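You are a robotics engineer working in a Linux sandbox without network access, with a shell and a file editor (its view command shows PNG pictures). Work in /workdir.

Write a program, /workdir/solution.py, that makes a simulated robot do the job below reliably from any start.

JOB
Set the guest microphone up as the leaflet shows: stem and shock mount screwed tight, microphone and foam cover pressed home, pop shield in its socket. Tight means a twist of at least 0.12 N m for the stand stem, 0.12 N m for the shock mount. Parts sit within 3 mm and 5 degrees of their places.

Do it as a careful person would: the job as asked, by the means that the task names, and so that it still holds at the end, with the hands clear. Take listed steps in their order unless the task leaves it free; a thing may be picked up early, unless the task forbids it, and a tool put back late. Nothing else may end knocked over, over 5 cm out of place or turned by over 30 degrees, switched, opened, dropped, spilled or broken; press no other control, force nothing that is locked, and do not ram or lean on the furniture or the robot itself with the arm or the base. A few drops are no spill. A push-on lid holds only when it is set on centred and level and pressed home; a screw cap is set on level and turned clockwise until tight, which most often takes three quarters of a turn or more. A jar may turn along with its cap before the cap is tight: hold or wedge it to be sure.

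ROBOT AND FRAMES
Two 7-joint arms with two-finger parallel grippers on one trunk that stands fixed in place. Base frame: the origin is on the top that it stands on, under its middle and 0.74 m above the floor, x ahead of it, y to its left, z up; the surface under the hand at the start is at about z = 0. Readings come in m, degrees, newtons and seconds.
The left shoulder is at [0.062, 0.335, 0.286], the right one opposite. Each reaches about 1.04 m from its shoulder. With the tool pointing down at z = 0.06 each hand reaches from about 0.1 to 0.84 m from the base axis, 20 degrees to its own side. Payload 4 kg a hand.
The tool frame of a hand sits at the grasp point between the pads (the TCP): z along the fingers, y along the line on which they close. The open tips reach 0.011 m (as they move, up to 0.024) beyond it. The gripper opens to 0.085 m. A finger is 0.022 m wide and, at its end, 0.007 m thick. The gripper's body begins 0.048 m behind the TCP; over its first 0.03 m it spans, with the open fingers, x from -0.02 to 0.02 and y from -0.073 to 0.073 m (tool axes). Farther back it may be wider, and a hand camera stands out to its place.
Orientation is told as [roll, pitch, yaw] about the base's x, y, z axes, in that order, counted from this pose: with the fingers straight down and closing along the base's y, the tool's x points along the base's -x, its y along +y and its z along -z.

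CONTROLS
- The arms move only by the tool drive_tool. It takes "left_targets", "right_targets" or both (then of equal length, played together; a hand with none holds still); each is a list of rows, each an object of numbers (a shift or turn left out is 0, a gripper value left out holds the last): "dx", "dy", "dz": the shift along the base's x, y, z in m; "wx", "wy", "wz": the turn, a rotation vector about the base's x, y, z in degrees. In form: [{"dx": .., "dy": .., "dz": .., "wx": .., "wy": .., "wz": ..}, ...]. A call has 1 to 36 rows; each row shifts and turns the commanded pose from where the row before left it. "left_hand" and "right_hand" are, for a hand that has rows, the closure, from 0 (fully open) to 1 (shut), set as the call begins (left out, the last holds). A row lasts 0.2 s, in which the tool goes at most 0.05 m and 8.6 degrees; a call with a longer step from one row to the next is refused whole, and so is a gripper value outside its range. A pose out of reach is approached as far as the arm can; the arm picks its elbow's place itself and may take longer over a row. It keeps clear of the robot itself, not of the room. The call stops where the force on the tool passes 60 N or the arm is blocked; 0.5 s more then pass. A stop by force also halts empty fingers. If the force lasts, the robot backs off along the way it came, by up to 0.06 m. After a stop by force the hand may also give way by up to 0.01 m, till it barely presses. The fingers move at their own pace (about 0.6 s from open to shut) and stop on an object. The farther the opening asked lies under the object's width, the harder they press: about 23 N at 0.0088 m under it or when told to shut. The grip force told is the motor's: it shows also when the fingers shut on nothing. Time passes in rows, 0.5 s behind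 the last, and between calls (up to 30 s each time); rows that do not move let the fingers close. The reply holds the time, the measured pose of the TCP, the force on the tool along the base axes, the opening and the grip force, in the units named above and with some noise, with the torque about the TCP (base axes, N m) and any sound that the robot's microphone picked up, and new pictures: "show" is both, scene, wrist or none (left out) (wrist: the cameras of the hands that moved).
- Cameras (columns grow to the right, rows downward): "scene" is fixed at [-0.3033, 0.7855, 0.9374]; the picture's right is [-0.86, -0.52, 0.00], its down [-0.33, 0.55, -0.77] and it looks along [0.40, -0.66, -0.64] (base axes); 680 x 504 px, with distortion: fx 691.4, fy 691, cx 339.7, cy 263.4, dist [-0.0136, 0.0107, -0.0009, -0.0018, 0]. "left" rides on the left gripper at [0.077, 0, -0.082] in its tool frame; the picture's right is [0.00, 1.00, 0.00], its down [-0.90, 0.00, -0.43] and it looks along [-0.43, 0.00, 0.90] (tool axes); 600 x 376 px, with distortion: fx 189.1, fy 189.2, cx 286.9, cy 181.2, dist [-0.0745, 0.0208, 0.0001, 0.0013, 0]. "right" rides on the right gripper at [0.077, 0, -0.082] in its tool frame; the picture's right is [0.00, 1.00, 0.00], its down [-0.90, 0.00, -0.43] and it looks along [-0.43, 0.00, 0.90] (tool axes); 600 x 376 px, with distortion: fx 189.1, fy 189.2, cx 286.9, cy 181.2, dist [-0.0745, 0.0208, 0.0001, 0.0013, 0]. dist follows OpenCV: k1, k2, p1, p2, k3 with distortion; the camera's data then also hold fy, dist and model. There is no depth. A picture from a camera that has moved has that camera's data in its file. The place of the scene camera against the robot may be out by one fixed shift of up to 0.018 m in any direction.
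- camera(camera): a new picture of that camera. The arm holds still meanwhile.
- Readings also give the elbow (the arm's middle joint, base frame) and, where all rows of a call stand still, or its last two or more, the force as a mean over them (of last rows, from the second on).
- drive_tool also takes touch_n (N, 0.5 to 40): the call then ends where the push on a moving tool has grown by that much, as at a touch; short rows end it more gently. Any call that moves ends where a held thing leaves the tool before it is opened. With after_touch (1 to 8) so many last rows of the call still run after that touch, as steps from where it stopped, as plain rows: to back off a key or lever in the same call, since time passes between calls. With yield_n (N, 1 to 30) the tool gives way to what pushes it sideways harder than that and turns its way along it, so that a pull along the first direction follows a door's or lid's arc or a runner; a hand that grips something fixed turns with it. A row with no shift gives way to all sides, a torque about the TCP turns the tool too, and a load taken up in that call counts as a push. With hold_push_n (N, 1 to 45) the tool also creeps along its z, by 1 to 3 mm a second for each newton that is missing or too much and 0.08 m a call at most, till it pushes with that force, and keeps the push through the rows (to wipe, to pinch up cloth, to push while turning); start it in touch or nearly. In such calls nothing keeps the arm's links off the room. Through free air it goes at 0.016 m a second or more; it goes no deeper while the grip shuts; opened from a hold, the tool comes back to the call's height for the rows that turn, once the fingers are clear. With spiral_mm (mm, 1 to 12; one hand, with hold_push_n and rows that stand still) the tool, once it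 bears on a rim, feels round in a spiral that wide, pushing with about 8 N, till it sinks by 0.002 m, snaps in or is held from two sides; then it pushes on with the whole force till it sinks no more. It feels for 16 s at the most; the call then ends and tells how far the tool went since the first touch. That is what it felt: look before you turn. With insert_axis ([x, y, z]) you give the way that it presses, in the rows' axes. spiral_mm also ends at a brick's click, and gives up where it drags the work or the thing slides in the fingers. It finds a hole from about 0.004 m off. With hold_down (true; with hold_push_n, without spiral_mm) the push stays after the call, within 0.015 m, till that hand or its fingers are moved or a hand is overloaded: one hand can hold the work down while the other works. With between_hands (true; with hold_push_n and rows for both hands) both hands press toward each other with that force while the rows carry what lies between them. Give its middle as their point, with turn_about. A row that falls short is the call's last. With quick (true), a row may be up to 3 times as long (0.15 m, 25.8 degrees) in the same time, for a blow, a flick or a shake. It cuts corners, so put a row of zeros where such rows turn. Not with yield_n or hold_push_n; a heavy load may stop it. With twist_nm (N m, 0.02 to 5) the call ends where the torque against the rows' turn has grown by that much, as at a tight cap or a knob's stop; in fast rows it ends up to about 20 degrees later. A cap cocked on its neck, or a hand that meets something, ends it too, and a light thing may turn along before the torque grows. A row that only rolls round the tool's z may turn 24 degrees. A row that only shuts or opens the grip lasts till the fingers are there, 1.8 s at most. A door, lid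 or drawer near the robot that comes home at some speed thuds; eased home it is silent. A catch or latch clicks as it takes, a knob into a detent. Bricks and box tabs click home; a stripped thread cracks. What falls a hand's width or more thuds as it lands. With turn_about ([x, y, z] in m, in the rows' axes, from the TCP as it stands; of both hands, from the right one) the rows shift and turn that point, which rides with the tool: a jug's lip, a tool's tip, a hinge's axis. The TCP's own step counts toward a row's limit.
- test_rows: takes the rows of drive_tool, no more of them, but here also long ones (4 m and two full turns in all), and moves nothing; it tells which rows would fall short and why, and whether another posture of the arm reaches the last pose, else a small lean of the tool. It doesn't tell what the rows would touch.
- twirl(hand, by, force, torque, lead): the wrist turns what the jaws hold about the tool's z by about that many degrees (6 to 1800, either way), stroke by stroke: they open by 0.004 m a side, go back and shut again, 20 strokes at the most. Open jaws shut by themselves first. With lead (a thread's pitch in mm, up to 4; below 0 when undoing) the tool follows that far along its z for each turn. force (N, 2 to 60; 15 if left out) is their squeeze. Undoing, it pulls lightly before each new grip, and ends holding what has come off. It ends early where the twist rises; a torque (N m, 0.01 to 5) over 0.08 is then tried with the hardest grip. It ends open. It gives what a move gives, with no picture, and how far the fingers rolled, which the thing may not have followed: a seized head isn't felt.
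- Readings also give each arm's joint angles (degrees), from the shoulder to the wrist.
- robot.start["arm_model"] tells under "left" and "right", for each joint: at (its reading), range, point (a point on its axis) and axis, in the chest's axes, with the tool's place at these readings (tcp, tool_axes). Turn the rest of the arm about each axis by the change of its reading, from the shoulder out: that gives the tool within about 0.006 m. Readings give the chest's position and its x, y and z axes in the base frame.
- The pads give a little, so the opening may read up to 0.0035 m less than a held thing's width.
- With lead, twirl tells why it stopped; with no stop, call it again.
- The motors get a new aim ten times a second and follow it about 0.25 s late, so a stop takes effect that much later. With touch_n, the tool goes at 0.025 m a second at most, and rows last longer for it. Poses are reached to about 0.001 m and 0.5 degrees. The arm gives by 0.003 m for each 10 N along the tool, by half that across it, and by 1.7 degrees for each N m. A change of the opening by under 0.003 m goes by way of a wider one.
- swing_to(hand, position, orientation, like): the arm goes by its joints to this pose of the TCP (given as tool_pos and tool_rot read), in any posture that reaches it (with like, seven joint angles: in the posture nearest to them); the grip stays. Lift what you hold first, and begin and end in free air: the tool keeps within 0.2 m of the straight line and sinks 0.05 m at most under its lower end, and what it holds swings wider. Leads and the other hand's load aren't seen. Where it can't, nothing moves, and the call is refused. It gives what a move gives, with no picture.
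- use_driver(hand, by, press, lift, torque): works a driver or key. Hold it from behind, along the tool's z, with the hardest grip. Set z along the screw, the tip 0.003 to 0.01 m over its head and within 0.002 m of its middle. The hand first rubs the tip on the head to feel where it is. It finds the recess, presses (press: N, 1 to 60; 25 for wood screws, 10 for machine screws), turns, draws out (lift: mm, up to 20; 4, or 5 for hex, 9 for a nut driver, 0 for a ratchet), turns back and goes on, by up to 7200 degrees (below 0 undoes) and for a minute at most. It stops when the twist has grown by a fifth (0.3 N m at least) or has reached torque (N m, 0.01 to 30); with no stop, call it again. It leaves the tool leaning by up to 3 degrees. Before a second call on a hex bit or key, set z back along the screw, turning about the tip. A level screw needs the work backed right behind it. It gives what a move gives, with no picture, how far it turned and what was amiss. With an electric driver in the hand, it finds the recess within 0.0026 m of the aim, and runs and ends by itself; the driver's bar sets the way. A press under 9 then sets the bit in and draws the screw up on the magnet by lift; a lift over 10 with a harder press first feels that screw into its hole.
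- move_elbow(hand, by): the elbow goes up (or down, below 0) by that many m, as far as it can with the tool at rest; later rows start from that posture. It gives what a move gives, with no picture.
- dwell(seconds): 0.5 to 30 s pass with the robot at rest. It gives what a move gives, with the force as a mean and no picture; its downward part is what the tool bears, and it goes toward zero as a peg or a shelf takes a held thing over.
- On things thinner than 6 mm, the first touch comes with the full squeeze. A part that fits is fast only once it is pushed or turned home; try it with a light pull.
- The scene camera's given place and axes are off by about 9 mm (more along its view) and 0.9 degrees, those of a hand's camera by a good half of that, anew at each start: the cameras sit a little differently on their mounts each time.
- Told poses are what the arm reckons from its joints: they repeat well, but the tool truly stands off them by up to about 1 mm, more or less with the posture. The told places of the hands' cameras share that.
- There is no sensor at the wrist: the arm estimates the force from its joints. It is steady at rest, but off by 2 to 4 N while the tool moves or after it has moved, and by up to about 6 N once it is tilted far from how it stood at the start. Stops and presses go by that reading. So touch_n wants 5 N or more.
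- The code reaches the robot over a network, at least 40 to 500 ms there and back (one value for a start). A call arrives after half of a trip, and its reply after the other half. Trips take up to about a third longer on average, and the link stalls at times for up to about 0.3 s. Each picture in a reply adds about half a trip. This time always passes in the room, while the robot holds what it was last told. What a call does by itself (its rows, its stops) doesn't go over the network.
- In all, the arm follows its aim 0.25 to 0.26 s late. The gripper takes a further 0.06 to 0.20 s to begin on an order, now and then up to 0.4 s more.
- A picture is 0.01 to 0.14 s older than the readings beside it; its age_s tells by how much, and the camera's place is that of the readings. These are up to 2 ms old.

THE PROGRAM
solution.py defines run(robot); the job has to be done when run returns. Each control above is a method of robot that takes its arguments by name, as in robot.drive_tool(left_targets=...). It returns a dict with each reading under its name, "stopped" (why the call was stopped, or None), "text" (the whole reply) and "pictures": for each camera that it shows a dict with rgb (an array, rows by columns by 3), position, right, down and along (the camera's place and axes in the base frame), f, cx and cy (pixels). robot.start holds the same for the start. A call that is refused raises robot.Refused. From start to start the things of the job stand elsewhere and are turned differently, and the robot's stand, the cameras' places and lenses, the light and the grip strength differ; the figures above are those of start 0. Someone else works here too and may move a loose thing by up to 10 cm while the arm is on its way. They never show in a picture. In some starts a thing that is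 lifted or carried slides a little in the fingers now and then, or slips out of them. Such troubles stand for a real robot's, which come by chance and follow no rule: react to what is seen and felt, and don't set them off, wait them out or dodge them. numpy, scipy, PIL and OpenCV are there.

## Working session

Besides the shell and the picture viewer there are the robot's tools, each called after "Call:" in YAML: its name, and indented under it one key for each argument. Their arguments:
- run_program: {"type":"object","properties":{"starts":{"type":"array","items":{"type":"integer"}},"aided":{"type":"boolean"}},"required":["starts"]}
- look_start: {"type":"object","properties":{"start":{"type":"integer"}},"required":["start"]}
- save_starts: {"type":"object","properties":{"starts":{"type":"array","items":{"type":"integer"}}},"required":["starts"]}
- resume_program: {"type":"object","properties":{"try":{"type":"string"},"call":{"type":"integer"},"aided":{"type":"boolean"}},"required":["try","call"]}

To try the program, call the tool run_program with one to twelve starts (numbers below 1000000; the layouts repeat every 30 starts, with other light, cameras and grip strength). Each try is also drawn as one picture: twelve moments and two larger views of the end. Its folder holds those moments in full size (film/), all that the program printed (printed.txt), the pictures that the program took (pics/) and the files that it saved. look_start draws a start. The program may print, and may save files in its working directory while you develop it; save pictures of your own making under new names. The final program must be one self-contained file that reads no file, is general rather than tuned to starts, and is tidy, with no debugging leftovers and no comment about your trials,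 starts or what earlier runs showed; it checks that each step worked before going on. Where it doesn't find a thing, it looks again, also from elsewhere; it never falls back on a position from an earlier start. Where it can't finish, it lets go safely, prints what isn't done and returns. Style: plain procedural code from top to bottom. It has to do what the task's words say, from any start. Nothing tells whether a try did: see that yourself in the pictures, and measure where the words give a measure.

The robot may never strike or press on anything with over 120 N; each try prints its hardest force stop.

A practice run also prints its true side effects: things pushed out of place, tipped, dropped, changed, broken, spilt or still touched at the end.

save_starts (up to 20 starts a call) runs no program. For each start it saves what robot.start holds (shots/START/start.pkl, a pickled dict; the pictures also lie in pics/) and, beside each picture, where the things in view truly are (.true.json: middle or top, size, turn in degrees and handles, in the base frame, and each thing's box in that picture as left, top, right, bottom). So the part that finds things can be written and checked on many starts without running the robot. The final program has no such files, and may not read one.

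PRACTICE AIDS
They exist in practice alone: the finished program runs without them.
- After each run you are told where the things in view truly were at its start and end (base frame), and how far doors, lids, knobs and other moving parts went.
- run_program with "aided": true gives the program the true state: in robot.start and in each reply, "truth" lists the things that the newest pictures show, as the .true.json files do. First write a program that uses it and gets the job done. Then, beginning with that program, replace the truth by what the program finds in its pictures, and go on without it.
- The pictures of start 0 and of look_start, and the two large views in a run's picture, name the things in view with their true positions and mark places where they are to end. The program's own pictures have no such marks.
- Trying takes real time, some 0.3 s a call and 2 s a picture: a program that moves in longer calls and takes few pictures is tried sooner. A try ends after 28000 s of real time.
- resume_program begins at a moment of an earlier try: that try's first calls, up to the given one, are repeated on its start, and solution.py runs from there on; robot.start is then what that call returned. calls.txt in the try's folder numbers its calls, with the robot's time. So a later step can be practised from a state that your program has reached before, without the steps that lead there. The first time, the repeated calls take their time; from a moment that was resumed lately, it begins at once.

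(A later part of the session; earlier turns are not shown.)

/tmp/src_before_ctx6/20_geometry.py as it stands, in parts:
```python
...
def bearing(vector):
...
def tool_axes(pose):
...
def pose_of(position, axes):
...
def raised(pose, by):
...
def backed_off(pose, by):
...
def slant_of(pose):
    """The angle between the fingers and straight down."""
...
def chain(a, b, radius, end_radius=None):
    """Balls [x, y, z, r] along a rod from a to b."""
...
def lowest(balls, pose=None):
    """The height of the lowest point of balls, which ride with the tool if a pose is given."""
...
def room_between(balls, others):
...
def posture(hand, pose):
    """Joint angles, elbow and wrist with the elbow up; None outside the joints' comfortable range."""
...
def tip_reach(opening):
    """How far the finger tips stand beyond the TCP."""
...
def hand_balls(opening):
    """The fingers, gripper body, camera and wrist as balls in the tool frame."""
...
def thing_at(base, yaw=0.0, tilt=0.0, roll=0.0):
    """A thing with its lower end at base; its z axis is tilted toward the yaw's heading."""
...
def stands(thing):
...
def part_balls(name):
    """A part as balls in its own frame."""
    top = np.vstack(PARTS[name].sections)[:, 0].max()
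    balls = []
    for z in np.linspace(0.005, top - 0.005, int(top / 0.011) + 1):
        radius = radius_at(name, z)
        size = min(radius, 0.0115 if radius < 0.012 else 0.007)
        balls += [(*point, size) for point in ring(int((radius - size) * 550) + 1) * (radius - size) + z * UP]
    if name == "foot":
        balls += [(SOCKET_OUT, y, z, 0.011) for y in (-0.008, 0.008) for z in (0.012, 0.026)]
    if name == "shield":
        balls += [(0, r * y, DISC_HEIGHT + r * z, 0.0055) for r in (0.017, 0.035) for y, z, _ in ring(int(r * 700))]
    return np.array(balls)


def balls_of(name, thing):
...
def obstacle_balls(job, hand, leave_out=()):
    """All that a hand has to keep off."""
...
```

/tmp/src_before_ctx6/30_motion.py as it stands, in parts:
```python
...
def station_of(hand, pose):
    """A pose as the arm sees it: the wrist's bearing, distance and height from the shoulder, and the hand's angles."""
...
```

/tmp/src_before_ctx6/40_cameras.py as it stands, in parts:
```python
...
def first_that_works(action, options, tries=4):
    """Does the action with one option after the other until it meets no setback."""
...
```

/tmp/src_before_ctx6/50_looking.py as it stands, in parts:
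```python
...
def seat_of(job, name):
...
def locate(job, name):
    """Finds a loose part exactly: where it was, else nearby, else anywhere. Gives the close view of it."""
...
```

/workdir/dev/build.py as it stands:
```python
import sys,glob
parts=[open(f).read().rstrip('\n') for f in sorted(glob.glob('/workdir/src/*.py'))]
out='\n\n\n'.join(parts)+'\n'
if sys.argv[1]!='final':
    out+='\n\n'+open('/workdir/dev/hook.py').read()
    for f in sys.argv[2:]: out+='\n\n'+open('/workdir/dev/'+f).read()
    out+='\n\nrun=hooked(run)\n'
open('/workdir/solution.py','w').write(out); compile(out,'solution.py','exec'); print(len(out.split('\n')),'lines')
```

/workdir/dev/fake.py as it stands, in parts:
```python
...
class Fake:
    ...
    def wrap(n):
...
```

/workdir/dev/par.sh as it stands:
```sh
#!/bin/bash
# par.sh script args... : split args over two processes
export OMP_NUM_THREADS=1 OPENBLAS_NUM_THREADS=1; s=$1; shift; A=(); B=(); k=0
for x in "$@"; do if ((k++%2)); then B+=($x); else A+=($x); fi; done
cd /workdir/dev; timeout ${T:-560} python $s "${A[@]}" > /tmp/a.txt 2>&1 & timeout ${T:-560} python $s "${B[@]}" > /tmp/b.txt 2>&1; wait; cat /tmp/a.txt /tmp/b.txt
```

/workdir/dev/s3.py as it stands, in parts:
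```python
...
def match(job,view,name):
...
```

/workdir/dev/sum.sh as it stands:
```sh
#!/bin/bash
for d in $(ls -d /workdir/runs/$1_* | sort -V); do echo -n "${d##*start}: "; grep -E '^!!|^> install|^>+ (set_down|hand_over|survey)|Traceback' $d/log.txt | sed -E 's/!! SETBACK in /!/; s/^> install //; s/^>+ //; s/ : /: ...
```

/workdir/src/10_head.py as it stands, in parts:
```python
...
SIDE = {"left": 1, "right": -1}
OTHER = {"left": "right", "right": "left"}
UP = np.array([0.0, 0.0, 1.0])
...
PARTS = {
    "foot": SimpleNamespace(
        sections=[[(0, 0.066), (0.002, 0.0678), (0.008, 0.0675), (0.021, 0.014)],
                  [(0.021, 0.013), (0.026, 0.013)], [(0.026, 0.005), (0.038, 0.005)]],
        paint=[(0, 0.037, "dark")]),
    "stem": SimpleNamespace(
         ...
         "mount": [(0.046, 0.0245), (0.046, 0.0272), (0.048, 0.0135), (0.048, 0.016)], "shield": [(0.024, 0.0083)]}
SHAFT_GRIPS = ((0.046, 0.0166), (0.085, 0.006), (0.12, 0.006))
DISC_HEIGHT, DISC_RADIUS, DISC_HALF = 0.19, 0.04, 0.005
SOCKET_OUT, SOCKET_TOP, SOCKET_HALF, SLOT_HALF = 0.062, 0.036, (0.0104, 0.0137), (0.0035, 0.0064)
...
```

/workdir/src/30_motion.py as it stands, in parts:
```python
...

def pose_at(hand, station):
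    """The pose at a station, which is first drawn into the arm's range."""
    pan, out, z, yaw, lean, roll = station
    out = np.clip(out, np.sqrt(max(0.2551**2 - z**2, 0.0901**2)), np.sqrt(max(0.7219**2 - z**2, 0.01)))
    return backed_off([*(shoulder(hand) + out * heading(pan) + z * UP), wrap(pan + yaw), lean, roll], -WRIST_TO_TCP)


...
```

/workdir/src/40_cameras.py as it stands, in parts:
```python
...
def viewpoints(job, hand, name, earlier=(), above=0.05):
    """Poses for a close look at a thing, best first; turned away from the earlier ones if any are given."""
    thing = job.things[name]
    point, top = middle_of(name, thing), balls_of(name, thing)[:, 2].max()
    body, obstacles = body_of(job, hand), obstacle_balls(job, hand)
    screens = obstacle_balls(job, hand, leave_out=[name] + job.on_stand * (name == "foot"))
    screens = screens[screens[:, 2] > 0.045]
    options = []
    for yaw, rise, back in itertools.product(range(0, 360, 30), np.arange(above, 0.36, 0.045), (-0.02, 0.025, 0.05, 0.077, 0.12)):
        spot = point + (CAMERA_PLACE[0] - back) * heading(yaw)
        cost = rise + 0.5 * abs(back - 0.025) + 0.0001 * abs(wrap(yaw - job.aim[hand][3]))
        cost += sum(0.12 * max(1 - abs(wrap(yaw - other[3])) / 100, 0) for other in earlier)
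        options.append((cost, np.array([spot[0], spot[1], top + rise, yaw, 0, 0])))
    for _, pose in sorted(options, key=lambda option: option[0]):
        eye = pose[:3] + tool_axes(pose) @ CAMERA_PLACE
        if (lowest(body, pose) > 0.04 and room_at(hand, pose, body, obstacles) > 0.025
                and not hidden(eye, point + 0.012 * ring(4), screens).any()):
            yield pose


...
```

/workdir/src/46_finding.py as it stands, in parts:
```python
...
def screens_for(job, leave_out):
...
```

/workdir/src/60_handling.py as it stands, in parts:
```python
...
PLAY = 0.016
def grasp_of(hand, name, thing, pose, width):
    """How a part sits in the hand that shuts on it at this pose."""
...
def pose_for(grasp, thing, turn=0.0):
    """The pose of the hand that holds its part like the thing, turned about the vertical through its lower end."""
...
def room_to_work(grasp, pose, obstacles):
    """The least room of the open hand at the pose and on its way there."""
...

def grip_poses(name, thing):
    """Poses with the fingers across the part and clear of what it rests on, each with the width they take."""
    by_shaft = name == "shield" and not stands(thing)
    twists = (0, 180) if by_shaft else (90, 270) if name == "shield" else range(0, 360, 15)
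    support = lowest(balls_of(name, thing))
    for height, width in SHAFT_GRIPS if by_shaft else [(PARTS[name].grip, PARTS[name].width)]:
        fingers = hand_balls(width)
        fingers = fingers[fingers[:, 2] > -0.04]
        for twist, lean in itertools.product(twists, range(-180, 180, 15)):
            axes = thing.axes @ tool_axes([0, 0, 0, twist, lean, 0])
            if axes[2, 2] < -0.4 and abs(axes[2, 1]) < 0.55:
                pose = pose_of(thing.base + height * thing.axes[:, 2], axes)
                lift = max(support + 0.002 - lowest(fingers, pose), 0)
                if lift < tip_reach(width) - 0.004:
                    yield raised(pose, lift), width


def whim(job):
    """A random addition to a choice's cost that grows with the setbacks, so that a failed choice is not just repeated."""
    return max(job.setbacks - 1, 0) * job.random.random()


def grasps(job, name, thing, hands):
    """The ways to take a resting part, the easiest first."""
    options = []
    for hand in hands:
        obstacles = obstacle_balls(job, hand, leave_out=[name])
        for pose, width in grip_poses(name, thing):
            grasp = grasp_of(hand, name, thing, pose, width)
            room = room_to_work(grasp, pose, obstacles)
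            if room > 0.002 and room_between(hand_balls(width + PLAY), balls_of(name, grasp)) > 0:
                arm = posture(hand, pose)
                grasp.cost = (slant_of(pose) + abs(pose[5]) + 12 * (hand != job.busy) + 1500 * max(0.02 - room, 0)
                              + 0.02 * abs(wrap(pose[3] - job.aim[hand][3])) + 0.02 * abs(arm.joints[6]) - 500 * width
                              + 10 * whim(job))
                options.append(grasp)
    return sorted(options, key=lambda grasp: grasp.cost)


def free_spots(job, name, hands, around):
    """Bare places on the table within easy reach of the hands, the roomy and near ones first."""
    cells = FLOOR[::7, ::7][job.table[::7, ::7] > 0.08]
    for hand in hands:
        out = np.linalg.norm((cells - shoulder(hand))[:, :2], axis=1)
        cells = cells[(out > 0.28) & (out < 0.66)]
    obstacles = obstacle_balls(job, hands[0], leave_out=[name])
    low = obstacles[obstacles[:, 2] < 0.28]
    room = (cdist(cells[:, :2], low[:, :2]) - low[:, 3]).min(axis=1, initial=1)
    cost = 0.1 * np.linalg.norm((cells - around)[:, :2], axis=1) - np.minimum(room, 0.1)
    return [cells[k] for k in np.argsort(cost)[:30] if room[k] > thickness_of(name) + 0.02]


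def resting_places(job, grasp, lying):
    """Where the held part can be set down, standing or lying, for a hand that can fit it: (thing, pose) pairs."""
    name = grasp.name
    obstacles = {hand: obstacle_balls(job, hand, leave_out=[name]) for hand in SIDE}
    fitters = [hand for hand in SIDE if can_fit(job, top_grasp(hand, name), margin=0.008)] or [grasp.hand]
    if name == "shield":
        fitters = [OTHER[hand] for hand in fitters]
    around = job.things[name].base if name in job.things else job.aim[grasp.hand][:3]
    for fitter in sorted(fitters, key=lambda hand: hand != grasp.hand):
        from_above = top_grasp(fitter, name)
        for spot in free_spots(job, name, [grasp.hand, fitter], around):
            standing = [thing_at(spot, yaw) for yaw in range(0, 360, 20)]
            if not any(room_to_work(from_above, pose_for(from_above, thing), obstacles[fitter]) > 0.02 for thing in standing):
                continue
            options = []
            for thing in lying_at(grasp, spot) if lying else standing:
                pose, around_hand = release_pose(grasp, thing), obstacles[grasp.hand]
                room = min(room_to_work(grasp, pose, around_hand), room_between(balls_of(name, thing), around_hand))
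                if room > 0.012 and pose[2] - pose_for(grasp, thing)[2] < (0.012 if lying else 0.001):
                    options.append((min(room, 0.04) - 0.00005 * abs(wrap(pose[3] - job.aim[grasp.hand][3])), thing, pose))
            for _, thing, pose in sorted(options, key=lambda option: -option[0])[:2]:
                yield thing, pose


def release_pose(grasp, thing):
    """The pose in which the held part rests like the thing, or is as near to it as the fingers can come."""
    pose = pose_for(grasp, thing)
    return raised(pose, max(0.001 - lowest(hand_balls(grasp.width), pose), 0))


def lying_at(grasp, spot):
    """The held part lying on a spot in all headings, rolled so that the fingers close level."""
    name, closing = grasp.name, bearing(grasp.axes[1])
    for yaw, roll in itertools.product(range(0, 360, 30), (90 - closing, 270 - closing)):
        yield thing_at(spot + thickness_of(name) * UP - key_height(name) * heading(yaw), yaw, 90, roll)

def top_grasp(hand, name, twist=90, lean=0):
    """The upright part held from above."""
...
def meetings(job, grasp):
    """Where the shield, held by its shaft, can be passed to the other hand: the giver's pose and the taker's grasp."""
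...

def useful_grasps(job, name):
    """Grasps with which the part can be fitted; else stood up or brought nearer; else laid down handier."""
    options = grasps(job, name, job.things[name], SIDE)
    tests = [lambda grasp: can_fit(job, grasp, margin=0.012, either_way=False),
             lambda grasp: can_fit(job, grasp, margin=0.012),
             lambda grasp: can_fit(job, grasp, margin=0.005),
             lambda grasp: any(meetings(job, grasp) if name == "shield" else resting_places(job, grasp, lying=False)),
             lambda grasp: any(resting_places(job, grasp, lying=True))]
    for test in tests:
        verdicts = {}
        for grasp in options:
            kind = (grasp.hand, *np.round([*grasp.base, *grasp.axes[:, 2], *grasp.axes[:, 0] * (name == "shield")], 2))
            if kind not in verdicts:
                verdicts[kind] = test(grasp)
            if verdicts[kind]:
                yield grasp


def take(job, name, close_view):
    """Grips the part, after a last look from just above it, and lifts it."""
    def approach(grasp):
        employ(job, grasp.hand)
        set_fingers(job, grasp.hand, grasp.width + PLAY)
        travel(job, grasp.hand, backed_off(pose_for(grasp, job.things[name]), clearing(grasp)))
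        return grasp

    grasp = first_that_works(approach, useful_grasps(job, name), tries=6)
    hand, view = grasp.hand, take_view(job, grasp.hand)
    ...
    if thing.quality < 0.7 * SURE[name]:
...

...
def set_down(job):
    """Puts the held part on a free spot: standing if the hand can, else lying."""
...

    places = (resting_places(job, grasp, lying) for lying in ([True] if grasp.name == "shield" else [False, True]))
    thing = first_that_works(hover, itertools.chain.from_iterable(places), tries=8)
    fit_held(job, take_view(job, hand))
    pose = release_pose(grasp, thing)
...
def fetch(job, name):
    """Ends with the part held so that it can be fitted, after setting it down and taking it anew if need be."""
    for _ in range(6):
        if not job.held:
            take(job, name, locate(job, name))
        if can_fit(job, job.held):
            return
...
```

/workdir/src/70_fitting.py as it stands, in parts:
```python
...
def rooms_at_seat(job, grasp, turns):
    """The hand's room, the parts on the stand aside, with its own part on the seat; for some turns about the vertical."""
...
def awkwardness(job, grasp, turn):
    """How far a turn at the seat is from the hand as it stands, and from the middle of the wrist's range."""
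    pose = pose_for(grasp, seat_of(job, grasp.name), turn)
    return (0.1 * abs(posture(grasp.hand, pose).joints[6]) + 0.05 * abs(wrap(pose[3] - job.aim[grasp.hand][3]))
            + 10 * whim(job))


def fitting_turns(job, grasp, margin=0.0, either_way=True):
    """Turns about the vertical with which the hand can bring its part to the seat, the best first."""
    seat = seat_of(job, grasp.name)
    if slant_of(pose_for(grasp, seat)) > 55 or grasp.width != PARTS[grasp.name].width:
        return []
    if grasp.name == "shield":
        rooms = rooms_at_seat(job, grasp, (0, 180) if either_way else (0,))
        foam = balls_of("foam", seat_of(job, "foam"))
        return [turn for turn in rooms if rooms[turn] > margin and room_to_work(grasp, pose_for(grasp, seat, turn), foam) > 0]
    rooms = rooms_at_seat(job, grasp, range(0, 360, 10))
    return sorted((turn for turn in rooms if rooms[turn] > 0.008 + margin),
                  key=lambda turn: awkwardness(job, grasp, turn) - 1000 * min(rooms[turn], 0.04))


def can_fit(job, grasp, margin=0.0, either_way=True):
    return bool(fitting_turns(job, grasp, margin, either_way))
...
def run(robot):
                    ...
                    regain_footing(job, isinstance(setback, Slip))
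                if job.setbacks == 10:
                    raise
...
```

```bash
cd /workdir; python - <<'E'
p='src/10_head.py'; s=open(p).read()
s=s.replace('''SHAFT_GRIPS = ((0.046, 0.0166), (0.085, 0.006), (0.12, 0.006))
''','''LYING_GRIPS = {"stem": [(0.045, 0.0226), (0.03, 0.0226), (0.012, 0.0226)], "mount": [(0.038, 0.054)],
               "mic": [(0.095, 0.0373), (0.065, 0.0373), (0.018, 0.0246)], "foam": [(0.034, 0.054), (0.02, 0.054)],
               "shield": [(0.046, 0.0166), (0.085, 0.006), (0.12, 0.006)]}
''')
open(p,'w').write(s)

p='src/20_geometry.py'; s=open(p).read()
s=s.replace('''    for z in np.linspace(0.005, top - 0.005, int(top / 0.011) + 1):''','''    for z in np.linspace(0.002 if name == "foot" else 0.005, top - 0.005, int(top / 0.011) + 1):''')
open(p,'w').write(s)

p='src/30_motion.py'; s=open(p).read()
s=s.replace('''def pose_at(hand, station):''','''def strain(hand, pose):
    """0 where a slanting hand can come and go with ease, 1 and more at the ends of the arm's range."""
    pan, out, z = station_of(hand, pose)[:3]
    return slant_of(pose) / 45 * max(0, (0.33 - np.hypot(out, z)) / 0.075, (0.15 - out) / 0.06, (abs(pan) - 100) / 40)


def pose_at(hand, station):''')
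open(p,'w').write(s)

p='src/40_cameras.py'; s=open(p).read()
s=s.replace('''    screens = screens[screens[:, 2] > 0.045]
''','''    screens = screens[(screens[:, 2] > 0.045) & (np.linalg.norm(screens[:, :2] - point[:2], axis=1) > screens[:, 3] + 0.02)]
''')
open(p,'w').write(s)

p='src/60_handling.py'; s=open(p).read()
a=s.index("def grip_poses"); b=s.index("def whim")
s=s[:a]+'''def grip_poses(name, thing):
    """Poses with the fingers across the part and clear of what it rests on, each with the width they take.

    A lying part may be taken anywhere along its length, and with the finger tips barely below its middle.
    """
    twists = range(0, 360, 15) if name != "shield" else (90, 270) if stands(thing) else (0, 180)
    support = lowest(balls_of(name, thing))
    for height, width in [(PARTS[name].grip, PARTS[name].width)] if stands(thing) else LYING_GRIPS[name]:
        fingers = hand_balls(width)
        fingers = fingers[fingers[:, 2] > -0.04]
        for twist, lean in itertools.product(twists, range(-180, 180, 15)):
            axes = thing.axes @ tool_axes([0, 0, 0, twist, lean, 0])
            if axes[2, 2] < -0.4 and abs(axes[2, 1]) < 0.55:
                pose = pose_of(thing.base + height * thing.axes[:, 2], axes)
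                lift = max(support + 0.002 - lowest(fingers, pose), 0)
                if lift < tip_reach(width) - 0.004:
                    yield raised(pose, lift), width
                shallow = tip_reach(width) - 0.003 - 0.08 * width
                if not stands(thing) and lift < shallow - 0.003:
                    yield backed_off(pose, shallow), width


'''+s[b:]
a=s.index("def grasps"); b=s.index("def free_spots")
s=s[:a]+'''def grasps(job, name, thing):
    """The ways to take a resting part, each with its cost."""
    options, obstacles = [], {hand: obstacle_balls(job, hand, leave_out=[name]) for hand in SIDE}
    for (pose, width), hand in itertools.product(grip_poses(name, thing), SIDE):
        grasp = grasp_of(hand, name, thing, pose, width)
        room = room_to_work(grasp, pose, obstacles[hand])
        if room > -0.003 and room_between(hand_balls(width + PLAY), balls_of(name, grasp)) > 0:
            off_grip = np.linalg.norm(grasp.base + PARTS[name].grip * grasp.axes[:, 2]) * (name != "shield")
            grasp.cost = (slant_of(pose) + abs(pose[5]) + 12 * (hand != job.busy) + 1500 * max(0.02 - room, 0)
                          + 200 * (room < 0.002) + 80 * strain(hand, pose) + 1000 * min(off_grip, 0.03) - 500 * width
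                          + 0.02 * abs(wrap(pose[3] - job.aim[hand][3])) + 0.02 * abs(posture(hand, pose).joints[6])
                          + 10 * whim(job))
            options.append(grasp)
    return options


'''+s[b:]
a=s.index("def resting_places"); b=s.index("def release_pose")
s=s[:a]+'''def resting_places(job, grasp, lying):
    """Where the held part can be set down, standing or lying, so that it is handy to take again: (thing, pose) pairs."""
    name = grasp.name
    obstacles = {hand: obstacle_balls(job, hand, leave_out=[name]) for hand in SIDE}
    fitters = [hand for hand in SIDE if can_fit(job, top_grasp(hand, name), margin=0.008)] or [grasp.hand]
    if name == "shield":
        fitters = [OTHER[hand] for hand in fitters]
    around = job.things[name].base if name in job.things else job.aim[grasp.hand][:3]
    for fitter in sorted(fitters, key=lambda hand: hand != grasp.hand):
        for spot in free_spots(job, name, [grasp.hand, fitter], around):
            options = []
            for thing in lying_at(grasp, spot) if lying else [thing_at(spot, yaw) for yaw in range(0, 360, 20)]:
                pose, around_hand = release_pose(grasp, thing), obstacles[grasp.hand]
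                room = min(room_to_work(grasp, pose, around_hand), room_between(balls_of(name, thing), around_hand))
                drop = pose[2] - pose_for(grasp, thing)[2]
                if room > 0.012 and drop < (0.012 if lying else 0.001) and strain(grasp.hand, pose) < 0.5:
                    options.append((min(room, 0.04) - 0.00005 * abs(wrap(pose[3] - job.aim[grasp.hand][3])), thing, pose))
            options.sort(key=lambda option: -option[0])
            handy = (option[1:] for option in options if is_handy(fitter, name, option[1], obstacles[fitter]))
            yield from itertools.islice(handy, 2)


def is_handy(hand, name, thing, obstacles):
    """Whether a hand can take a resting part with ease: from above, or one that lies at a slant toward its top."""
    if stands(thing):
        height, poses = PARTS[name].grip, [(yaw, 0) for yaw in range(0, 360, 20)]
    else:
        height, lean, yaw = LYING_GRIPS[name][0][0], 45 * (name != "shield"), bearing(thing.axes[:, 2])
        poses = [(yaw, lean), (yaw + 180, -lean)]
    poses = [np.array([*(thing.base + height * thing.axes[:, 2] + 0.015 * UP), yaw, lean, 0]) for yaw, lean in poses]
    return any(room_to_work(grasp_of(hand, name, thing, pose, PARTS[name].width), pose, obstacles) > 0.02
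               and strain(hand, pose) < 0.3 for pose in poses)


'''+s[b:]
a=s.index("def useful_grasps"); b=s.index("def take(")
s=s[:a]+'''def upright_slant(grasp):
    """The hand's slant when its part stands upright."""
    return slant_of(pose_for(grasp, thing_at([0, 0, 0])))


def can_right(job, grasp):
    """Whether a part so held can be brought upright for a better grip: stood up, or passed to the other hand."""
    if grasp.name == "shield":
        return any(meetings(job, grasp))
    return upright_slant(grasp) < 55 and any(resting_places(job, grasp, lying=False))


def useful_grasps(job, name):
    """Grasps with which the part can be fitted, else righted or brought nearer, else laid down handier; the best first."""
    uses = [(0, lambda grasp: can_fit(job, grasp, margin=0.012, either_way=False)),
            (30, lambda grasp: can_fit(job, grasp, margin=0.012)),
            (60, lambda grasp: can_fit(job, grasp, margin=0.005)),
            (100, lambda grasp: can_right(job, grasp)),
            (200, lambda grasp: any(resting_places(job, grasp, lying=True)))]
    verdicts = {}
    options = itertools.product(grasps(job, name, job.things[name]), uses)
    for grasp, (detour, test) in sorted(options, key=lambda option: option[0].cost + option[1][0]):
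        kind = (detour, grasp.hand, *np.round([*grasp.base, *grasp.axes[:, 2], *grasp.axes[:, 0] * (name == "shield")], 2))
        if kind not in verdicts:
            verdicts[kind] = test(grasp)
        if verdicts[kind] and np.isfinite(grasp.cost):
            grasp.cost = np.inf
            yield grasp


'''+s[b:]
s=s.replace('''    places = (resting_places(job, grasp, lying) for lying in ([True] if grasp.name == "shield" else [False, True]))
    thing = first_that_works(hover, itertools.chain.from_iterable(places), tries=8)
''','''    ways = [False, True] if grasp.name != "shield" and upright_slant(grasp) < 58 else [True]
    places = (itertools.islice(resting_places(job, grasp, lying), 4) for lying in ways)
    thing = first_that_works(hover, itertools.chain.from_iterable(places), tries=8)
''')
s=s.replace('''    for _ in range(6):
        if not job.held:
            take(job, name, locate(job, name))
''','''    if job.held and job.setbacks % 4 == 3:
        set_down(job)
    for _ in range(6):
        if not job.held:
            take(job, name, locate(job, name))
''')
open(p,'w').write(s)

p='src/70_fitting.py'; s=open(p).read()
a=s.index("def fitting_turns"); b=s.index("def can_fit")
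s=s[:a]+'''def fitting_turns(job, grasp, margin=0.0, either_way=True):
    """Turns about the vertical with which the hand can bring its part to the seat, the best first."""
    if upright_slant(grasp) > 55 or grasp.width != PARTS[grasp.name].width:
        return []
    seat, slim = seat_of(job, grasp.name), grasp.name == "shield"
    rooms = rooms_at_seat(job, grasp, (0, 180)[:1 + either_way] if slim else range(0, 360, 10))
    below = screens_for(job, [name for name in PARTS if name not in job.on_stand])
    turns = [turn for turn in rooms if rooms[turn] > margin + 0.008 * (not slim)
             and room_to_work(grasp, pose_for(grasp, seat, turn), below) > 0]
    return turns if slim else sorted(turns, key=lambda turn: awkwardness(job, grasp, turn) - 1000 * min(rooms[turn], 0.04))


'''+s[b:]
s=s.replace('''    return (0.1 * abs(posture(grasp.hand, pose).joints[6]) + 0.05 * abs(wrap(pose[3] - job.aim[grasp.hand][3]))
            + 10 * whim(job))''','''    return (0.1 * abs(posture(grasp.hand, pose).joints[6]) + 0.05 * abs(wrap(pose[3] - job.aim[grasp.hand][3]))
            + 30 * strain(grasp.hand, pose) + 10 * whim(job))''')
s=s.replace("if job.setbacks == 10:","if job.setbacks == 14:")
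open(p,'w').write(s)
E
python dev/build.py final; python dev/lint.py | grep -v 'unused local'; dev/par.sh fake.py $(seq 0 29) | cut -c1-200
```

```text
2013 lines
unused globals ['run']
long lines 12
0 t586 cpu5 t:stemR0 t:mountR0 t:micL15 t:foamL15 t:shieldR0
2 t497 cpu5 t:stemR0 t:mountR0 t:micR0 t:foamR0 t:shieldR0
4 t611 cpu5 t:stemL0 t:mountR0 t:micR0 t:foamL0 t:shieldR0
6 t515 cpu4 t:stemR0 t:mountR15 t:micR61 t:foamR0 t:shieldR0
8 t567 cpu5 t:stemR0 t:mountR0 t:micL15 t:foamL0 t:shieldR0
10 t541 cpu3 t:stemL0 t:mountR0 t:micR0 t:foamR0 t:shieldL0
12 t542 cpu3 t:stemR0 t:mountR15 t:micL0 t:foamL0 t:shieldL0
14 t570 cpu3 t:stemR15 t:mountR0 t:micL0 t:foamL0 t:shieldR0
16 t631 cpu3 t:stemR15 t:mountL0 t:micR0 t:foamL0 t:shieldR0
18 t595 cpu4 t:stemR0 t:mountR0 t:micL30 t:foamL0 t:shieldR0
20 t603 cpu3 t:stemL0 t:mountR15 t:micL30 t:foamL0 t:shieldR0
22 t584 cpu3 t:stemL0 t:mountR0 t:micR0 t:foamR0 t:shieldL15
24 t615 cpu3 t:stemL0 t:mountR0 t:micR0 t:foamL0 t:shieldR0
26 t658 cpu5 t:stemR15 s t:stemR45 t:mountR15 s t:mountR45 t:micR0 t:foamL15 t:shieldR0
28 t562 cpu3 t:stemR0 t:mountL15 t:micL0 t:foamL0 t:shieldL0
1 t578 cpu4 t:stemR0 t:mountR0 t:micL15 t:foamR0 t:shieldR0
3 t551 cpu3 t:stemR0 t:mountR0 t:micL15 t:foamL0 t:shieldR0
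5 t564 cpu4 t:stemR45 t:mountR15 t:micR30 t:foamR0 t:shieldR0
7 t543 cpu3 t:stemL15 t:mountL0 t:micL15 t:foamL0 t:shieldR0
9 t740 cpu4 t:stemL15 t:mountL30 t:micR0 t:foamR0 t:shieldL30
11 t556 cpu3 t:stemR0 t:mountR0 t:micL47 t:foamL0 t:shieldR0
13 t545 cpu4 t:stemL0 t:mountL0 t:micL15 t:foamR0 t:shieldR0
15 t709 cpu4 t:stemL15 t:mountL15 t:micL15 t:foamR15 t:shieldL0
17 t584 cpu4 t:stemR15 t:mountL0 t:micL0 t:foamL15 t:shieldR0
19 t517 cpu3 t:stemL0 t:mountL0 t:micL0 t:foamL15 t:shieldR0
21 t562 cpu3 t:stemR0 t:mountR0 t:micL15 t:foamR0 t:shieldR0
23 t600 cpu3 t:stemR0 t:mountL45 t:micL0 t:foamR0 t:shieldR0
25 t589 cpu3 t:stemL0 t:mountL0 t:micR0 t:foamL0 t:shieldR0
27 t576 cpu3 t:stemL0 t:mountR15 t:micL0 t:foamL15 t:shieldL0
29 t557 cpu3 t:stemR0 t:mountR0 t:micL15 t:foamL0 t:shieldR0
```

```bash
cd /workdir; python dev/build.py dev trace.py; cp -r src /tmp/src_025; cat dev/data.py | grep -n "def src" -A6; cd dev; (P="stem mount mic foam shield" N=2 T=2000 ./par.sh f3.py $(seq 0 29) > /tmp/mc2.txt 2>&1 &) ; sleep 1
```

```text
2111 lines
15:def src(G,upto='9'):
16-    for f in sorted(glob.glob('/workdir/src/*.py')):
17-        if f.split('/')[-1]<upto: exec(compile(open(f).read(),f,'exec'),G)
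18-def mont(ims,cols,out,labels=None):
19-    H=max(i.shape[0] for i in ims);W=max(i.shape[1] for i in ims); rows=(len(ims)+cols-1)//cols
20-    M=np.zeros((rows*H,cols*W,3),np.uint8)
21-    for k,i in enumerate(ims):
```

Call:
run_program:
  starts: [12,22,14,13,23,24,25,26,27,28,29,2]
  aided: true

```text
start 12: the program ran to its end; ended at 1489 s after 506 calls; force stops 0; side effects: none; picture: runs/025_start12/film.png
truly, at the start (base frame, m): stand foot middle [0.154, 0.1, 0.019], turned -107.0 degrees; pop shield middle [0.314, -0.152, 0.128], turned -75.0 degrees; stand stem middle [0.206, 0.222, 0.036], turned 7.0 degrees; shock mount middle [0.266, 0.36, 0.036], turned 90.0 degrees; guest microphone middle [0.143, -0.124, 0.058], turned -148.0 degrees; foam cover middle [0.135, -0.031, 0.027], turned -177.0 degrees; microphone leaflet middle [0.567, 0.074, 0.133], turned -85.0 degrees; parts block middle [0.301, -0.104, 0.019], turned -75.0 degrees; peg board middle [0.248, 0.371, 0.011], turned -103.0 degrees
truly, at the end (base frame, m): stand foot middle [0.151, 0.1, 0.019], turned -109.0 degrees; pop shield middle [0.131, 0.043, 0.127], turned -109.0 degrees; stand stem middle [0.152, 0.102, 0.062], turned 66.0 degrees; shock mount middle [0.152, 0.102, 0.11], turned 11.0 degrees; guest microphone middle [0.152, 0.102, 0.164], turned -147.0 degrees; foam cover middle [0.152, 0.102, 0.209], turned 161.0 degrees; peg board middle [0.248, 0.371, 0.011], turned -103.0 degrees

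start 22: the program ran to its end; ended at 946 s after 374 calls; force stops 0; side effects: none; picture: runs/025_start22/film.png
truly, at the start (base frame, m): stand foot middle [0.231, 0.031, 0.019], turned 85.0 degrees; pop shield middle [0.134, -0.223, 0.128], turned -85.0 degrees; stand stem middle [0.305, 0.492, 0.036], turned -34.0 degrees; shock mount middle [0.272, 0.218, 0.024], turned -128.0 degrees; guest microphone middle [0.363, -0.232, 0.058], turned 46.0 degrees; foam cover middle [0.161, 0.211, 0.027], turned -71.0 degrees; microphone leaflet middle [0.504, 0.173, 0.133], turned -94.0 degrees; peg board middle [0.244, 0.39, 0.011], turned -90.0 degrees; parts block middle [0.129, -0.174, 0.019], turned -85.0 degrees
truly, at the end (base frame, m): stand foot middle [0.229, 0.031, 0.019], turned 84.0 degrees; pop shield middle [0.236, 0.09, 0.127], turned 84.0 degrees; stand stem middle [0.229, 0.028, 0.062], turned 81.0 degrees; shock mount middle [0.229, 0.028, 0.11], turned -49.0 degrees; guest microphone middle [0.229, 0.028, 0.164], turned 90.0 degrees; foam cover middle [0.229, 0.028, 0.209], turned -71.0 degrees; peg board middle [0.244, 0.39, 0.011], turned -90.0 degrees

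start 14: the program ran to its end; ended at 870 s after 320 calls; force stops 0; side effects: none; picture: runs/025_start14/film.png
truly, at the start (base frame, m): stand foot middle [0.318, -0.12, 0.019], turned -123.0 degrees; pop shield middle [0.3, -0.536, 0.128], turned -78.0 degrees; stand stem middle [0.164, 0.268, 0.036], turned 93.0 degrees; shock mount middle [0.225, 0.038, 0.024], turned -110.0 degrees; guest microphone middle [0.148, -0.195, 0.058], turned -4.0 degrees; foam cover middle [0.319, -0.305, 0.027], turned 14.0 degrees; microphone leaflet middle [0.565, -0.027, 0.133], turned -102.0 degrees; peg board middle [0.245, 0.19, 0.011], turned -90.0 degrees; parts block middle [0.289, -0.488, 0.019], turned -78.0 degrees
truly, at the end (base frame, m): stand foot middle [0.317, -0.119, 0.019], turned -122.0 degrees; pop shield middle [0.285, -0.169, 0.127], turned -123.0 degrees; stand stem middle [0.318, -0.117, 0.062], turned 172.0 degrees; shock mount middle [0.318, -0.117, 0.11], turned -104.0 degrees; guest microphone middle [0.318, -0.117, 0.164], turned -16.0 degrees; foam cover middle [0.318, -0.117, 0.209], turned 12.0 degrees

start 13: the program ran to its end; ended at 1037 s after 379 calls; force stops 0; side effects: none; picture: runs/025_start13/film.png
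truly, at the start (base frame, m): stand foot middle [0.212, -0.209, 0.019], turned -43.0 degrees; pop shield middle [0.243, -0.588, 0.128], turned -84.0 degrees; stand stem middle [0.181, 0.013, 0.036], turned 36.0 degrees; shock mount middle [0.321, -0.048, 0.024], turned 22.0 degrees; guest microphone middle [0.23, -0.388, 0.058], turned -76.0 degrees; foam cover middle [0.377, -0.434, 0.027], turned -170.0 degrees; parts block middle [0.237, -0.538, 0.019], turned -84.0 degrees; microphone leaflet middle [0.583, -0.277, 0.133], turned -90.0 degrees; peg board middle [0.244, 0.09, 0.011], turned -90.0 degrees
truly, at the end (base frame, m): stand foot middle [0.213, -0.208, 0.019], turned -49.0 degrees; pop shield middle [0.252, -0.253, 0.127], turned -51.0 degrees; stand stem middle [0.211, -0.207, 0.062], turned -43.0 degrees; shock mount middle [0.211, -0.207, 0.11], turned 4.0 degrees; guest microphone middle [0.211, -0.207, 0.164], turned -44.0 degrees; foam cover middle [0.211, -0.207, 0.209], turned -97.0 degrees

start 23: the program ran to its end; ended at 1090 s after 337 calls; force stops 0; side effects: none; picture: runs/025_start23/film.png
truly, at the start (base frame, m): stand foot middle [0.273, 0.2, 0.019], turned 80.0 degrees; pop shield middle [0.314, -0.109, 0.128], turned -116.0 degrees; stand stem middle [0.237, 0.324, 0.036], turned -99.0 degrees; shock mount middle [0.091, 0.433, 0.036], turned -86.0 degrees; guest microphone middle [0.151, -0.164, 0.058], turned 9.0 degrees; foam cover middle [0.114, 0.182, 0.027], turned -39.0 degrees; parts block middle [0.336, -0.064, 0.019], turned -116.0 degrees; microphone leaflet middle [0.581, 0.223, 0.133], turned -99.0 degrees; peg board middle [0.137, 0.502, 0.011], turned -106.0 degrees
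truly, at the end (base frame, m): stand foot middle [0.273, 0.202, 0.019], turned 79.0 degrees; pop shield middle [0.284, 0.261, 0.127], turned 80.0 degrees; stand stem middle [0.273, 0.199, 0.062], turned -49.0 degrees; shock mount middle [0.273, 0.199, 0.11], turned -117.0 degrees; guest microphone middle [0.273, 0.199, 0.164], turned 48.0 degrees; foam cover middle [0.273, 0.199, 0.209], turned 0.0 degrees

start 24: the program ran to its end; ended at 942 s after 323 calls; force stops 0; side effects: none; picture: runs/025_start24/film.png
truly, at the start (base frame, m): stand foot middle [0.241, -0.195, 0.019], turned 15.0 degrees; pop shield middle [0.267, -0.576, 0.128], turned -60.0 degrees; stand stem middle [0.154, 0.053, 0.036], turned -159.0 degrees; shock mount middle [0.155, 0.165, 0.024], turned 88.0 degrees; guest microphone middle [0.213, -0.527, 0.07], turned -6.0 degrees; foam cover middle [0.278, -0.334, 0.027], turned -111.0 degrees; microphone leaflet middle [0.504, -0.095, 0.133], turned -89.0 degrees; peg board middle [0.244, 0.09, 0.011], turned -90.0 degrees; parts block middle [0.242, -0.532, 0.019], turned -60.0 degrees
truly, at the end (base frame, m): stand foot middle [0.201, -0.12, 0.019], turned 14.0 degrees; pop shield middle [0.258, -0.105, 0.127], turned 14.0 degrees; stand stem middle [0.198, -0.12, 0.062], turned -135.0 degrees; shock mount middle [0.198, -0.12, 0.11], turned 153.0 degrees; foam cover middle [0.198, -0.12, 0.209], turned -116.0 degrees

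start 25: the program ran to its end; ended at 911 s after 338 calls; force stops 0; side effects: none; picture: runs/025_start25/film.png
truly, at the start (base frame, m): stand foot middle [0.224, -0.04, 0.019], turned -6.0 degrees; pop shield middle [0.279, -0.351, 0.128], turned -124.0 degrees; stand stem middle [0.343, 0.333, 0.036], turned 146.0 degrees; shock mount middle [0.304, 0.166, 0.024], turned 135.0 degrees; guest microphone middle [0.371, -0.341, 0.058], turned 0.0 degrees; foam cover middle [0.257, -0.163, 0.027], turned -106.0 degrees; microphone leaflet middle [0.57, -0.119, 0.133], turned -90.0 degrees; peg board middle [0.245, 0.229, 0.011], turned -89.0 degrees; parts block middle [0.306, -0.309, 0.019], turned -124.0 degrees
truly, at the end (base frame, m): stand foot middle [0.224, -0.039, 0.019], turned -6.0 degrees; pop shield middle [0.284, -0.046, 0.127], turned -6.0 degrees; stand stem middle [0.222, -0.039, 0.062], turned -178.0 degrees; shock mount middle [0.222, -0.039, 0.11], turned 87.0 degrees; guest microphone middle [0.222, -0.039, 0.164], turned 78.0 degrees; foam cover middle [0.222, -0.039, 0.209], turned -113.0 degrees; parts block middle [0.307, -0.31, 0.019], turned -124.0 degrees

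start 26: the program ran to its end; ended at 4886 s after 1981 calls; force stops 0; side effects: none; picture: runs/025_start26/film.png
truly, at the start (base frame, m): stand foot middle [0.374, -0.099, 0.019], turned -172.0 degrees; pop shield middle [0.27, -0.602, 0.128], turned -75.0 degrees; stand stem middle [0.137, 0.025, 0.012], turned -51.0 degrees; shock mount middle [0.068, 0.197, 0.027], turned 37.0 degrees; guest microphone middle [0.365, -0.219, 0.058], turned -95.0 degrees; foam cover middle [0.181, -0.343, 0.027], turned 95.0 degrees; microphone leaflet middle [0.601, -0.257, 0.133], turned -95.0 degrees; parts block middle [0.257, -0.554, 0.019], turned -75.0 degrees; peg board middle [0.178, 0.097, 0.011], turned -52.0 degrees
truly, at the end (base frame, m): stand foot middle [0.374, -0.099, 0.019], turned -172.0 degrees; pop shield middle [0.27, -0.602, 0.128], turned -75.0 degrees; stand stem middle [0.376, -0.099, 0.062], turned 23.0 degrees; shock mount middle [0.25, 0.272, 0.025], turned 61.0 degrees; guest microphone middle [0.365, -0.219, 0.058], turned -95.0 degrees; foam cover middle [0.181, -0.343, 0.027], turned 95.0 degrees
Not done: mount, mic, foam, shield (the mount was not found).

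start 27: the program ran to its end; ended at 923 s after 317 calls; force stops 0; side effects: none; picture: runs/025_start27/film.png
truly, at the start (base frame, m): stand foot middle [0.223, 0.037, 0.019], turned -110.0 degrees; pop shield middle [0.353, -0.231, 0.128], turned -85.0 degrees; stand stem middle [0.304, 0.199, 0.036], turned -77.0 degrees; shock mount middle [0.154, 0.39, 0.024], turned -107.0 degrees; guest microphone middle [0.163, -0.133, 0.058], turned 134.0 degrees; foam cover middle [0.086, -0.235, 0.027], turned -14.0 degrees; microphone leaflet middle [0.542, 0.042, 0.133], turned -90.0 degrees; parts block middle [0.349, -0.182, 0.019], turned -85.0 degrees; peg board middle [0.247, 0.386, 0.011], turned -52.0 degrees
truly, at the end (base frame, m): stand foot middle [0.223, 0.038, 0.019], turned -110.0 degrees; pop shield middle [0.202, -0.018, 0.127], turned -111.0 degrees; stand stem middle [0.224, 0.04, 0.062], turned -106.0 degrees; shock mount middle [0.224, 0.04, 0.11], turned -16.0 degrees; guest microphone middle [0.224, 0.04, 0.164], turned 144.0 degrees; foam cover middle [0.224, 0.04, 0.209], turned -114.0 degrees; peg board middle [0.247, 0.386, 0.011], turned -52.0 degrees

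start 28: the program ran to its end; ended at 951 s after 328 calls; force stops 0; side effects: none; picture: runs/025_start28/film.png
truly, at the start (base frame, m): stand foot middle [0.337, 0.187, 0.019], turned 90.0 degrees; pop shield middle [0.277, -0.24, 0.128], turned -63.0 degrees; stand stem middle [0.188, 0.256, 0.036], turned 20.0 degrees; shock mount middle [0.241, 0.477, 0.024], turned 25.0 degrees; guest microphone middle [0.268, -0.166, 0.07], turned -116.0 degrees; foam cover middle [0.22, -0.025, 0.027], turned -97.0 degrees; microphone leaflet middle [0.566, 0.102, 0.133], turned -92.0 degrees; peg board middle [0.334, 0.429, 0.011], turned -69.0 degrees; parts block middle [0.254, -0.195, 0.019], turned -63.0 degrees
truly, at the end (base frame, m): stand foot middle [0.337, 0.188, 0.019], turned 86.0 degrees; pop shield middle [0.341, 0.247, 0.127], turned 87.0 degrees; stand stem middle [0.337, 0.185, 0.062], turned 116.0 degrees; shock mount middle [0.337, 0.185, 0.11], turned -20.0 degrees; guest microphone middle [0.337, 0.185, 0.164], turned 61.0 degrees; foam cover middle [0.337, 0.185, 0.209], turned -70.0 degrees

start 29: the program ran to its end; ended at 935 s after 339 calls; force stops 0; side effects: none; picture: runs/025_start29/film.png
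truly, at the start (base frame, m): stand foot middle [0.268, -0.002, 0.019], turned -79.0 degrees; pop shield middle [0.281, -0.459, 0.128], turned -54.0 degrees; stand stem middle [0.298, 0.151, 0.036], turned -101.0 degrees; shock mount middle [0.109, 0.079, 0.024], turned 115.0 degrees; guest microphone middle [0.161, -0.253, 0.058], turned 116.0 degrees; foam cover middle [0.331, -0.141, 0.027], turned -143.0 degrees; microphone leaflet middle [0.536, -0.049, 0.133], turned -94.0 degrees; parts block middle [0.251, -0.419, 0.019], turned -54.0 degrees; peg board middle [0.195, 0.24, 0.011], turned -90.0 degrees
truly, at the end (base frame, m): stand foot middle [0.269, -0.002, 0.019], turned -80.0 degrees; pop shield middle [0.279, -0.06, 0.127], turned -80.0 degrees; stand stem middle [0.268, 0.001, 0.062], turned 20.0 degrees; shock mount middle [0.268, 0.001, 0.11], turned 154.0 degrees; guest microphone middle [0.268, 0.001, 0.164], turned 16.0 degrees; foam cover middle [0.268, 0.001, 0.209], turned -142.0 degrees; parts block middle [0.251, -0.418, 0.019], turned -54.0 degrees

start 2: the program ran to its end; ended at 2917 s after 849 calls; force stops 0; side effects: none; picture: runs/025_start2/film.png
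truly, at the start (base frame, m): stand foot middle [0.285, -0.18, 0.019], turned -71.0 degrees; pop shield middle [0.321, -0.438, 0.128], turned -81.0 degrees; stand stem middle [0.252, 0.001, 0.048], turned -20.0 degrees; shock mount middle [0.356, 0.163, 0.024], turned 140.0 degrees; guest microphone middle [0.337, -0.529, 0.058], turned 18.0 degrees; foam cover middle [0.355, -0.032, 0.027], turned 4.0 degrees; microphone leaflet middle [0.539, -0.101, 0.133], turned -86.0 degrees; parts block middle [0.313, -0.388, 0.019], turned -81.0 degrees; peg board middle [0.213, 0.065, 0.011], turned -55.0 degrees
truly, at the end (base frame, m): stand foot middle [0.286, -0.18, 0.019], turned -81.0 degrees; pop shield middle [0.364, -0.171, 0.008], turned -87.0 degrees; stand stem middle [0.286, -0.177, 0.062], turned -29.0 degrees; shock mount middle [0.286, -0.177, 0.11], turned 127.0 degrees; guest microphone middle [0.286, -0.177, 0.164], turned 81.0 degrees; foam cover middle [0.286, -0.177, 0.209], turned 1.0 degrees
Not done: shield (the shield was not found).
```

```bash
cd /workdir; W=700 dev/sum.sh 025; cut -c1-150 /tmp/mc2.txt
```

```text
2: survey; stem; mount; mic; foam; shield; !line_up:shield could not be lined up; shield; !seen_height right shield:shield is not on stand; shield; !travel left:no free way for left hand; !travel right:no free way for right hand; !take shield:fingers met something on way to shield; shield; !travel left:no free way for left hand; !travel right:no free way for right hand x2; !take shield:fingers met something on way to shield; shield; !locate shield:shield was not found; shield; !locate shield:shield was not found; shield; !locate shield:shield was not found; shield; !locate shield:shield was not found; shield; !locate shield:shield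 was not found; shield; !locate shield:shield was not found; shie
12: survey; stem; mount; survey x4; !locate mount:mount was not found; mount; survey; mic; foam; shield
13: survey; stem; mount; mic; !take mic:mic slipped; mic; foam; shield
14: survey; stem; mount; mic; foam; shield
22: survey; stem; mount; mic; !take mic:mic slipped; mic; foam; shield
23: survey; stem; mount; mic; foam; shield
24: survey; stem; mount; mic; foam; shield
25: survey; stem; !travel left:stem slipped; stem; mount; mic; foam; shield
26: survey; stem; set_down; !travel left:stem slipped; stem; set_down; !feel_in:stem did not go in; stem; !feel_in:stem did not go in; stem; set_down; !travel left:stem slipped; stem; mount; set_down; survey x2; !locate mount:mount was not found; mount; survey x4; !locate mount:mount was not found; mount; survey x2; !locate mount:mount was not found; mount; survey x2; !locate mount:mount was not found; mount; survey x2; !locate mount:mount was not found; mount; survey x4; !locate mount:mount was not found; mount; survey x2; !locate mount:mount was not found; mount; survey x4; !locate mount:mount was not found; mount; survey x2; !locate mount:mount was not found; mount; survey x2; !locate mount:m
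27: survey; stem; mount; mic; foam; shield
28: survey; stem; mount; mic; foam; shield
29: survey; stem; mount; mic; foam; shield
stem 8/0 ([0.2, -0.06], 7) c7  out o  !take:the fingers did not ge  !take:the fingers did not ge  !take:the fingers did not ge  !take:the fi FAIL
stem 8/1 ([0.22, 0.05], 330) c20  out o  !take:the fingers did not ge  !take:the fingers did not ge  !take:the fingers did not ge  !take:the fi 
stem 12/0 ([0.11, 0.04], 134) c5  out o  !take:no way to do it within  !take:no way to do it within  !take:no way to do it within  !take:no way FAIL
stem 14/1 ([0.23, 0.08], 359) c15  out o  !travel:no free way for the ri !take:the fingers did not ge  !travel:no free way for the ri !take:the  FAIL
stem {(0, 0): 15, (1, 0): 11}
mount {(0, 0): 17, (1, 0): 13}
mic 8/0 ([0.22, -0.12], 7) c22  out of  !take:the fingers did not ge  !take:the fingers did not ge  !take:the fingers did not ge  !take:the f FAIL
mic 20/0 ([0.25, -0.23], 239) c17  out of  !take:the fingers did not ge  !take:the fingers did not ge  !take:the fingers did not ge  !take:the f FAIL
mic {(1, 0): 10, (0, 0): 18}
foam 18/0 ([0.1, -0.03], 241) c26  out o  !take:the fingers did not ge  !take:the fingers did not ge  !take:the fingers did not ge  !take:the fi FAIL
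foam 24/1 ([0.23, -0.27], 170) c8  out o  !take:the fingers did not ge  !take:the fingers did not ge  !take:the fingers did not ge  !take:the fi FAIL
foam {(0, 0): 18, (1, 0): 10}
shield 0/1 ([0.36, -0.33], 94) c1  out  !take:no way to do it within  !take:no way to do it within  !take:no way to do it within  !take:no way t FAIL
shield {(0, 1): 28, (1, 1): 1}
stem 11/0 ([0.2, 0.03], 184) c7  out o  !take:no way to do it within  !take:no way to do it within  !take:no way to do it within  !take:no way FAIL
stem {(0, 0): 19, (1, 0): 10}
mount {(0, 0): 23, (1, 0): 7}
mic 17/0 ([0.15, -0.26], 237) c18  out of  !take:the fingers did not ge  !take:the fingers did not ge  !take:the fingers did not ge  !take:the f FAIL
mic 17/1 ([0.1, 0.01], 252) c11  out of  !take:the fingers did not ge  !take:the fingers did not ge  !take:the fingers did not ge  !take:the f FAIL
mic 25/0 ([0.36, -0.2], 150) c19  out of  !take:the fingers did not ge  !take:the fingers did not ge  !take:the fingers did not ge  !take:the f 
mic 25/1 ([0.28, -0.21], 52) c15  out of  !take:the fingers did not ge  !take:the fingers did not ge  !take:the fingers did not ge  !take:the f FAIL
mic 27/1 ([0.14, 0.05], 63) c31  out of  !take:the fingers did not ge  !take:the fingers did not ge  !take:the fingers did not ge  !take:the f FAIL
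mic {(0, 0): 19, (1, 0): 6}
foam 27/1 ([0.16, -0.16], 305) c62  out o R61 !travel:no free way for the rix8 s !travel:no free way for the rix9 FAIL
foam {(0, 0): 19, (1, 0): 10}
shield 15/1 ([0.13, -0.0], 49) c1  out  !take:no way to do it within  !take:no way to do it within  !take:no way to do it within  !take:no way t FAIL
shield {(0, 1): 27, (1, 1): 2}
```

```bash
cd /workdir; cat > dev/pk.py <<'E'
# per start: depth errors and pecks per feel_in
import sys,glob,re
for d in sorted(glob.glob(f'/workdir/runs/{sys.argv[1]}_*'),key=lambda d:int(d.split('start')[-1])):
    out=[]; n=None
    for l in open(d+'/log.txt'):
        m=re.search(r'= feel_depth (\S+) held (\w+)',l)
        if m: out.append(f"{m[2][:2]}{'None' if m[1]=='None' else round(float(m[1])*1000,1)}")
        if re.match(r'>+ feel_in',l): n=0
        elif n is not None and re.match(r'>+ |!!',l): out[-1]+=f'/{n}'+('!' if l[0]=='!' else ''); n=None
        elif n is not None and 'touch_n' in l: n+=1
    print(d.split('start')[-1],' '.join(out)[:260])
E
python dev/pk.py 025
```

```text
2 st0.6/1 mo-1.3/1 mi-0.9/1 fo2.3/1 shNone shNone shNone shNone shNone shNone shNone shNone sh0.6/3
12 st0.2/1 mo-0.9/1 mi-0.4/1 fo0.5/3 sh-0.2/6
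13 st0.8/1 mo-1.2/3 mi-0.1/1 fo-0.0/1 sh1.1/17
14 st0.5/2 mo-1.2/1 mi-0.8/1 fo2.6/1 sh-0.6/1
22 st-3.4/3 mo-0.4/1 mi-0.9/9 fo4.8 fo1.6/1 sh0.1/1
23 st1.1/2 mo-1.1/1 mi-1.5/1 fo-0.3/1 sh1.1/1
24 st0.8/3 mo-0.7/1 mi-0.7/1 fo3.1/1 sh1.1/1
25 st1.0/1 mo-0.9/1 mi-0.8/1 fo0.2/1 sh-1.2/1
26 st-4.6 st-2.0/20! st-6.0 st-0.9/20! st-2.5/1
27 st0.5/1 mo-0.5/1 mi-0.9/1 fo-0.5/1 sh0.3/1
28 st2.7/1 mo-1.0/1 mi-0.3/1 fo0.4/1 sh0.0/1
29 st0.8/3 mo-1.0/1 mi-1.5/1 fo0.6/1 sh0.6/3
```

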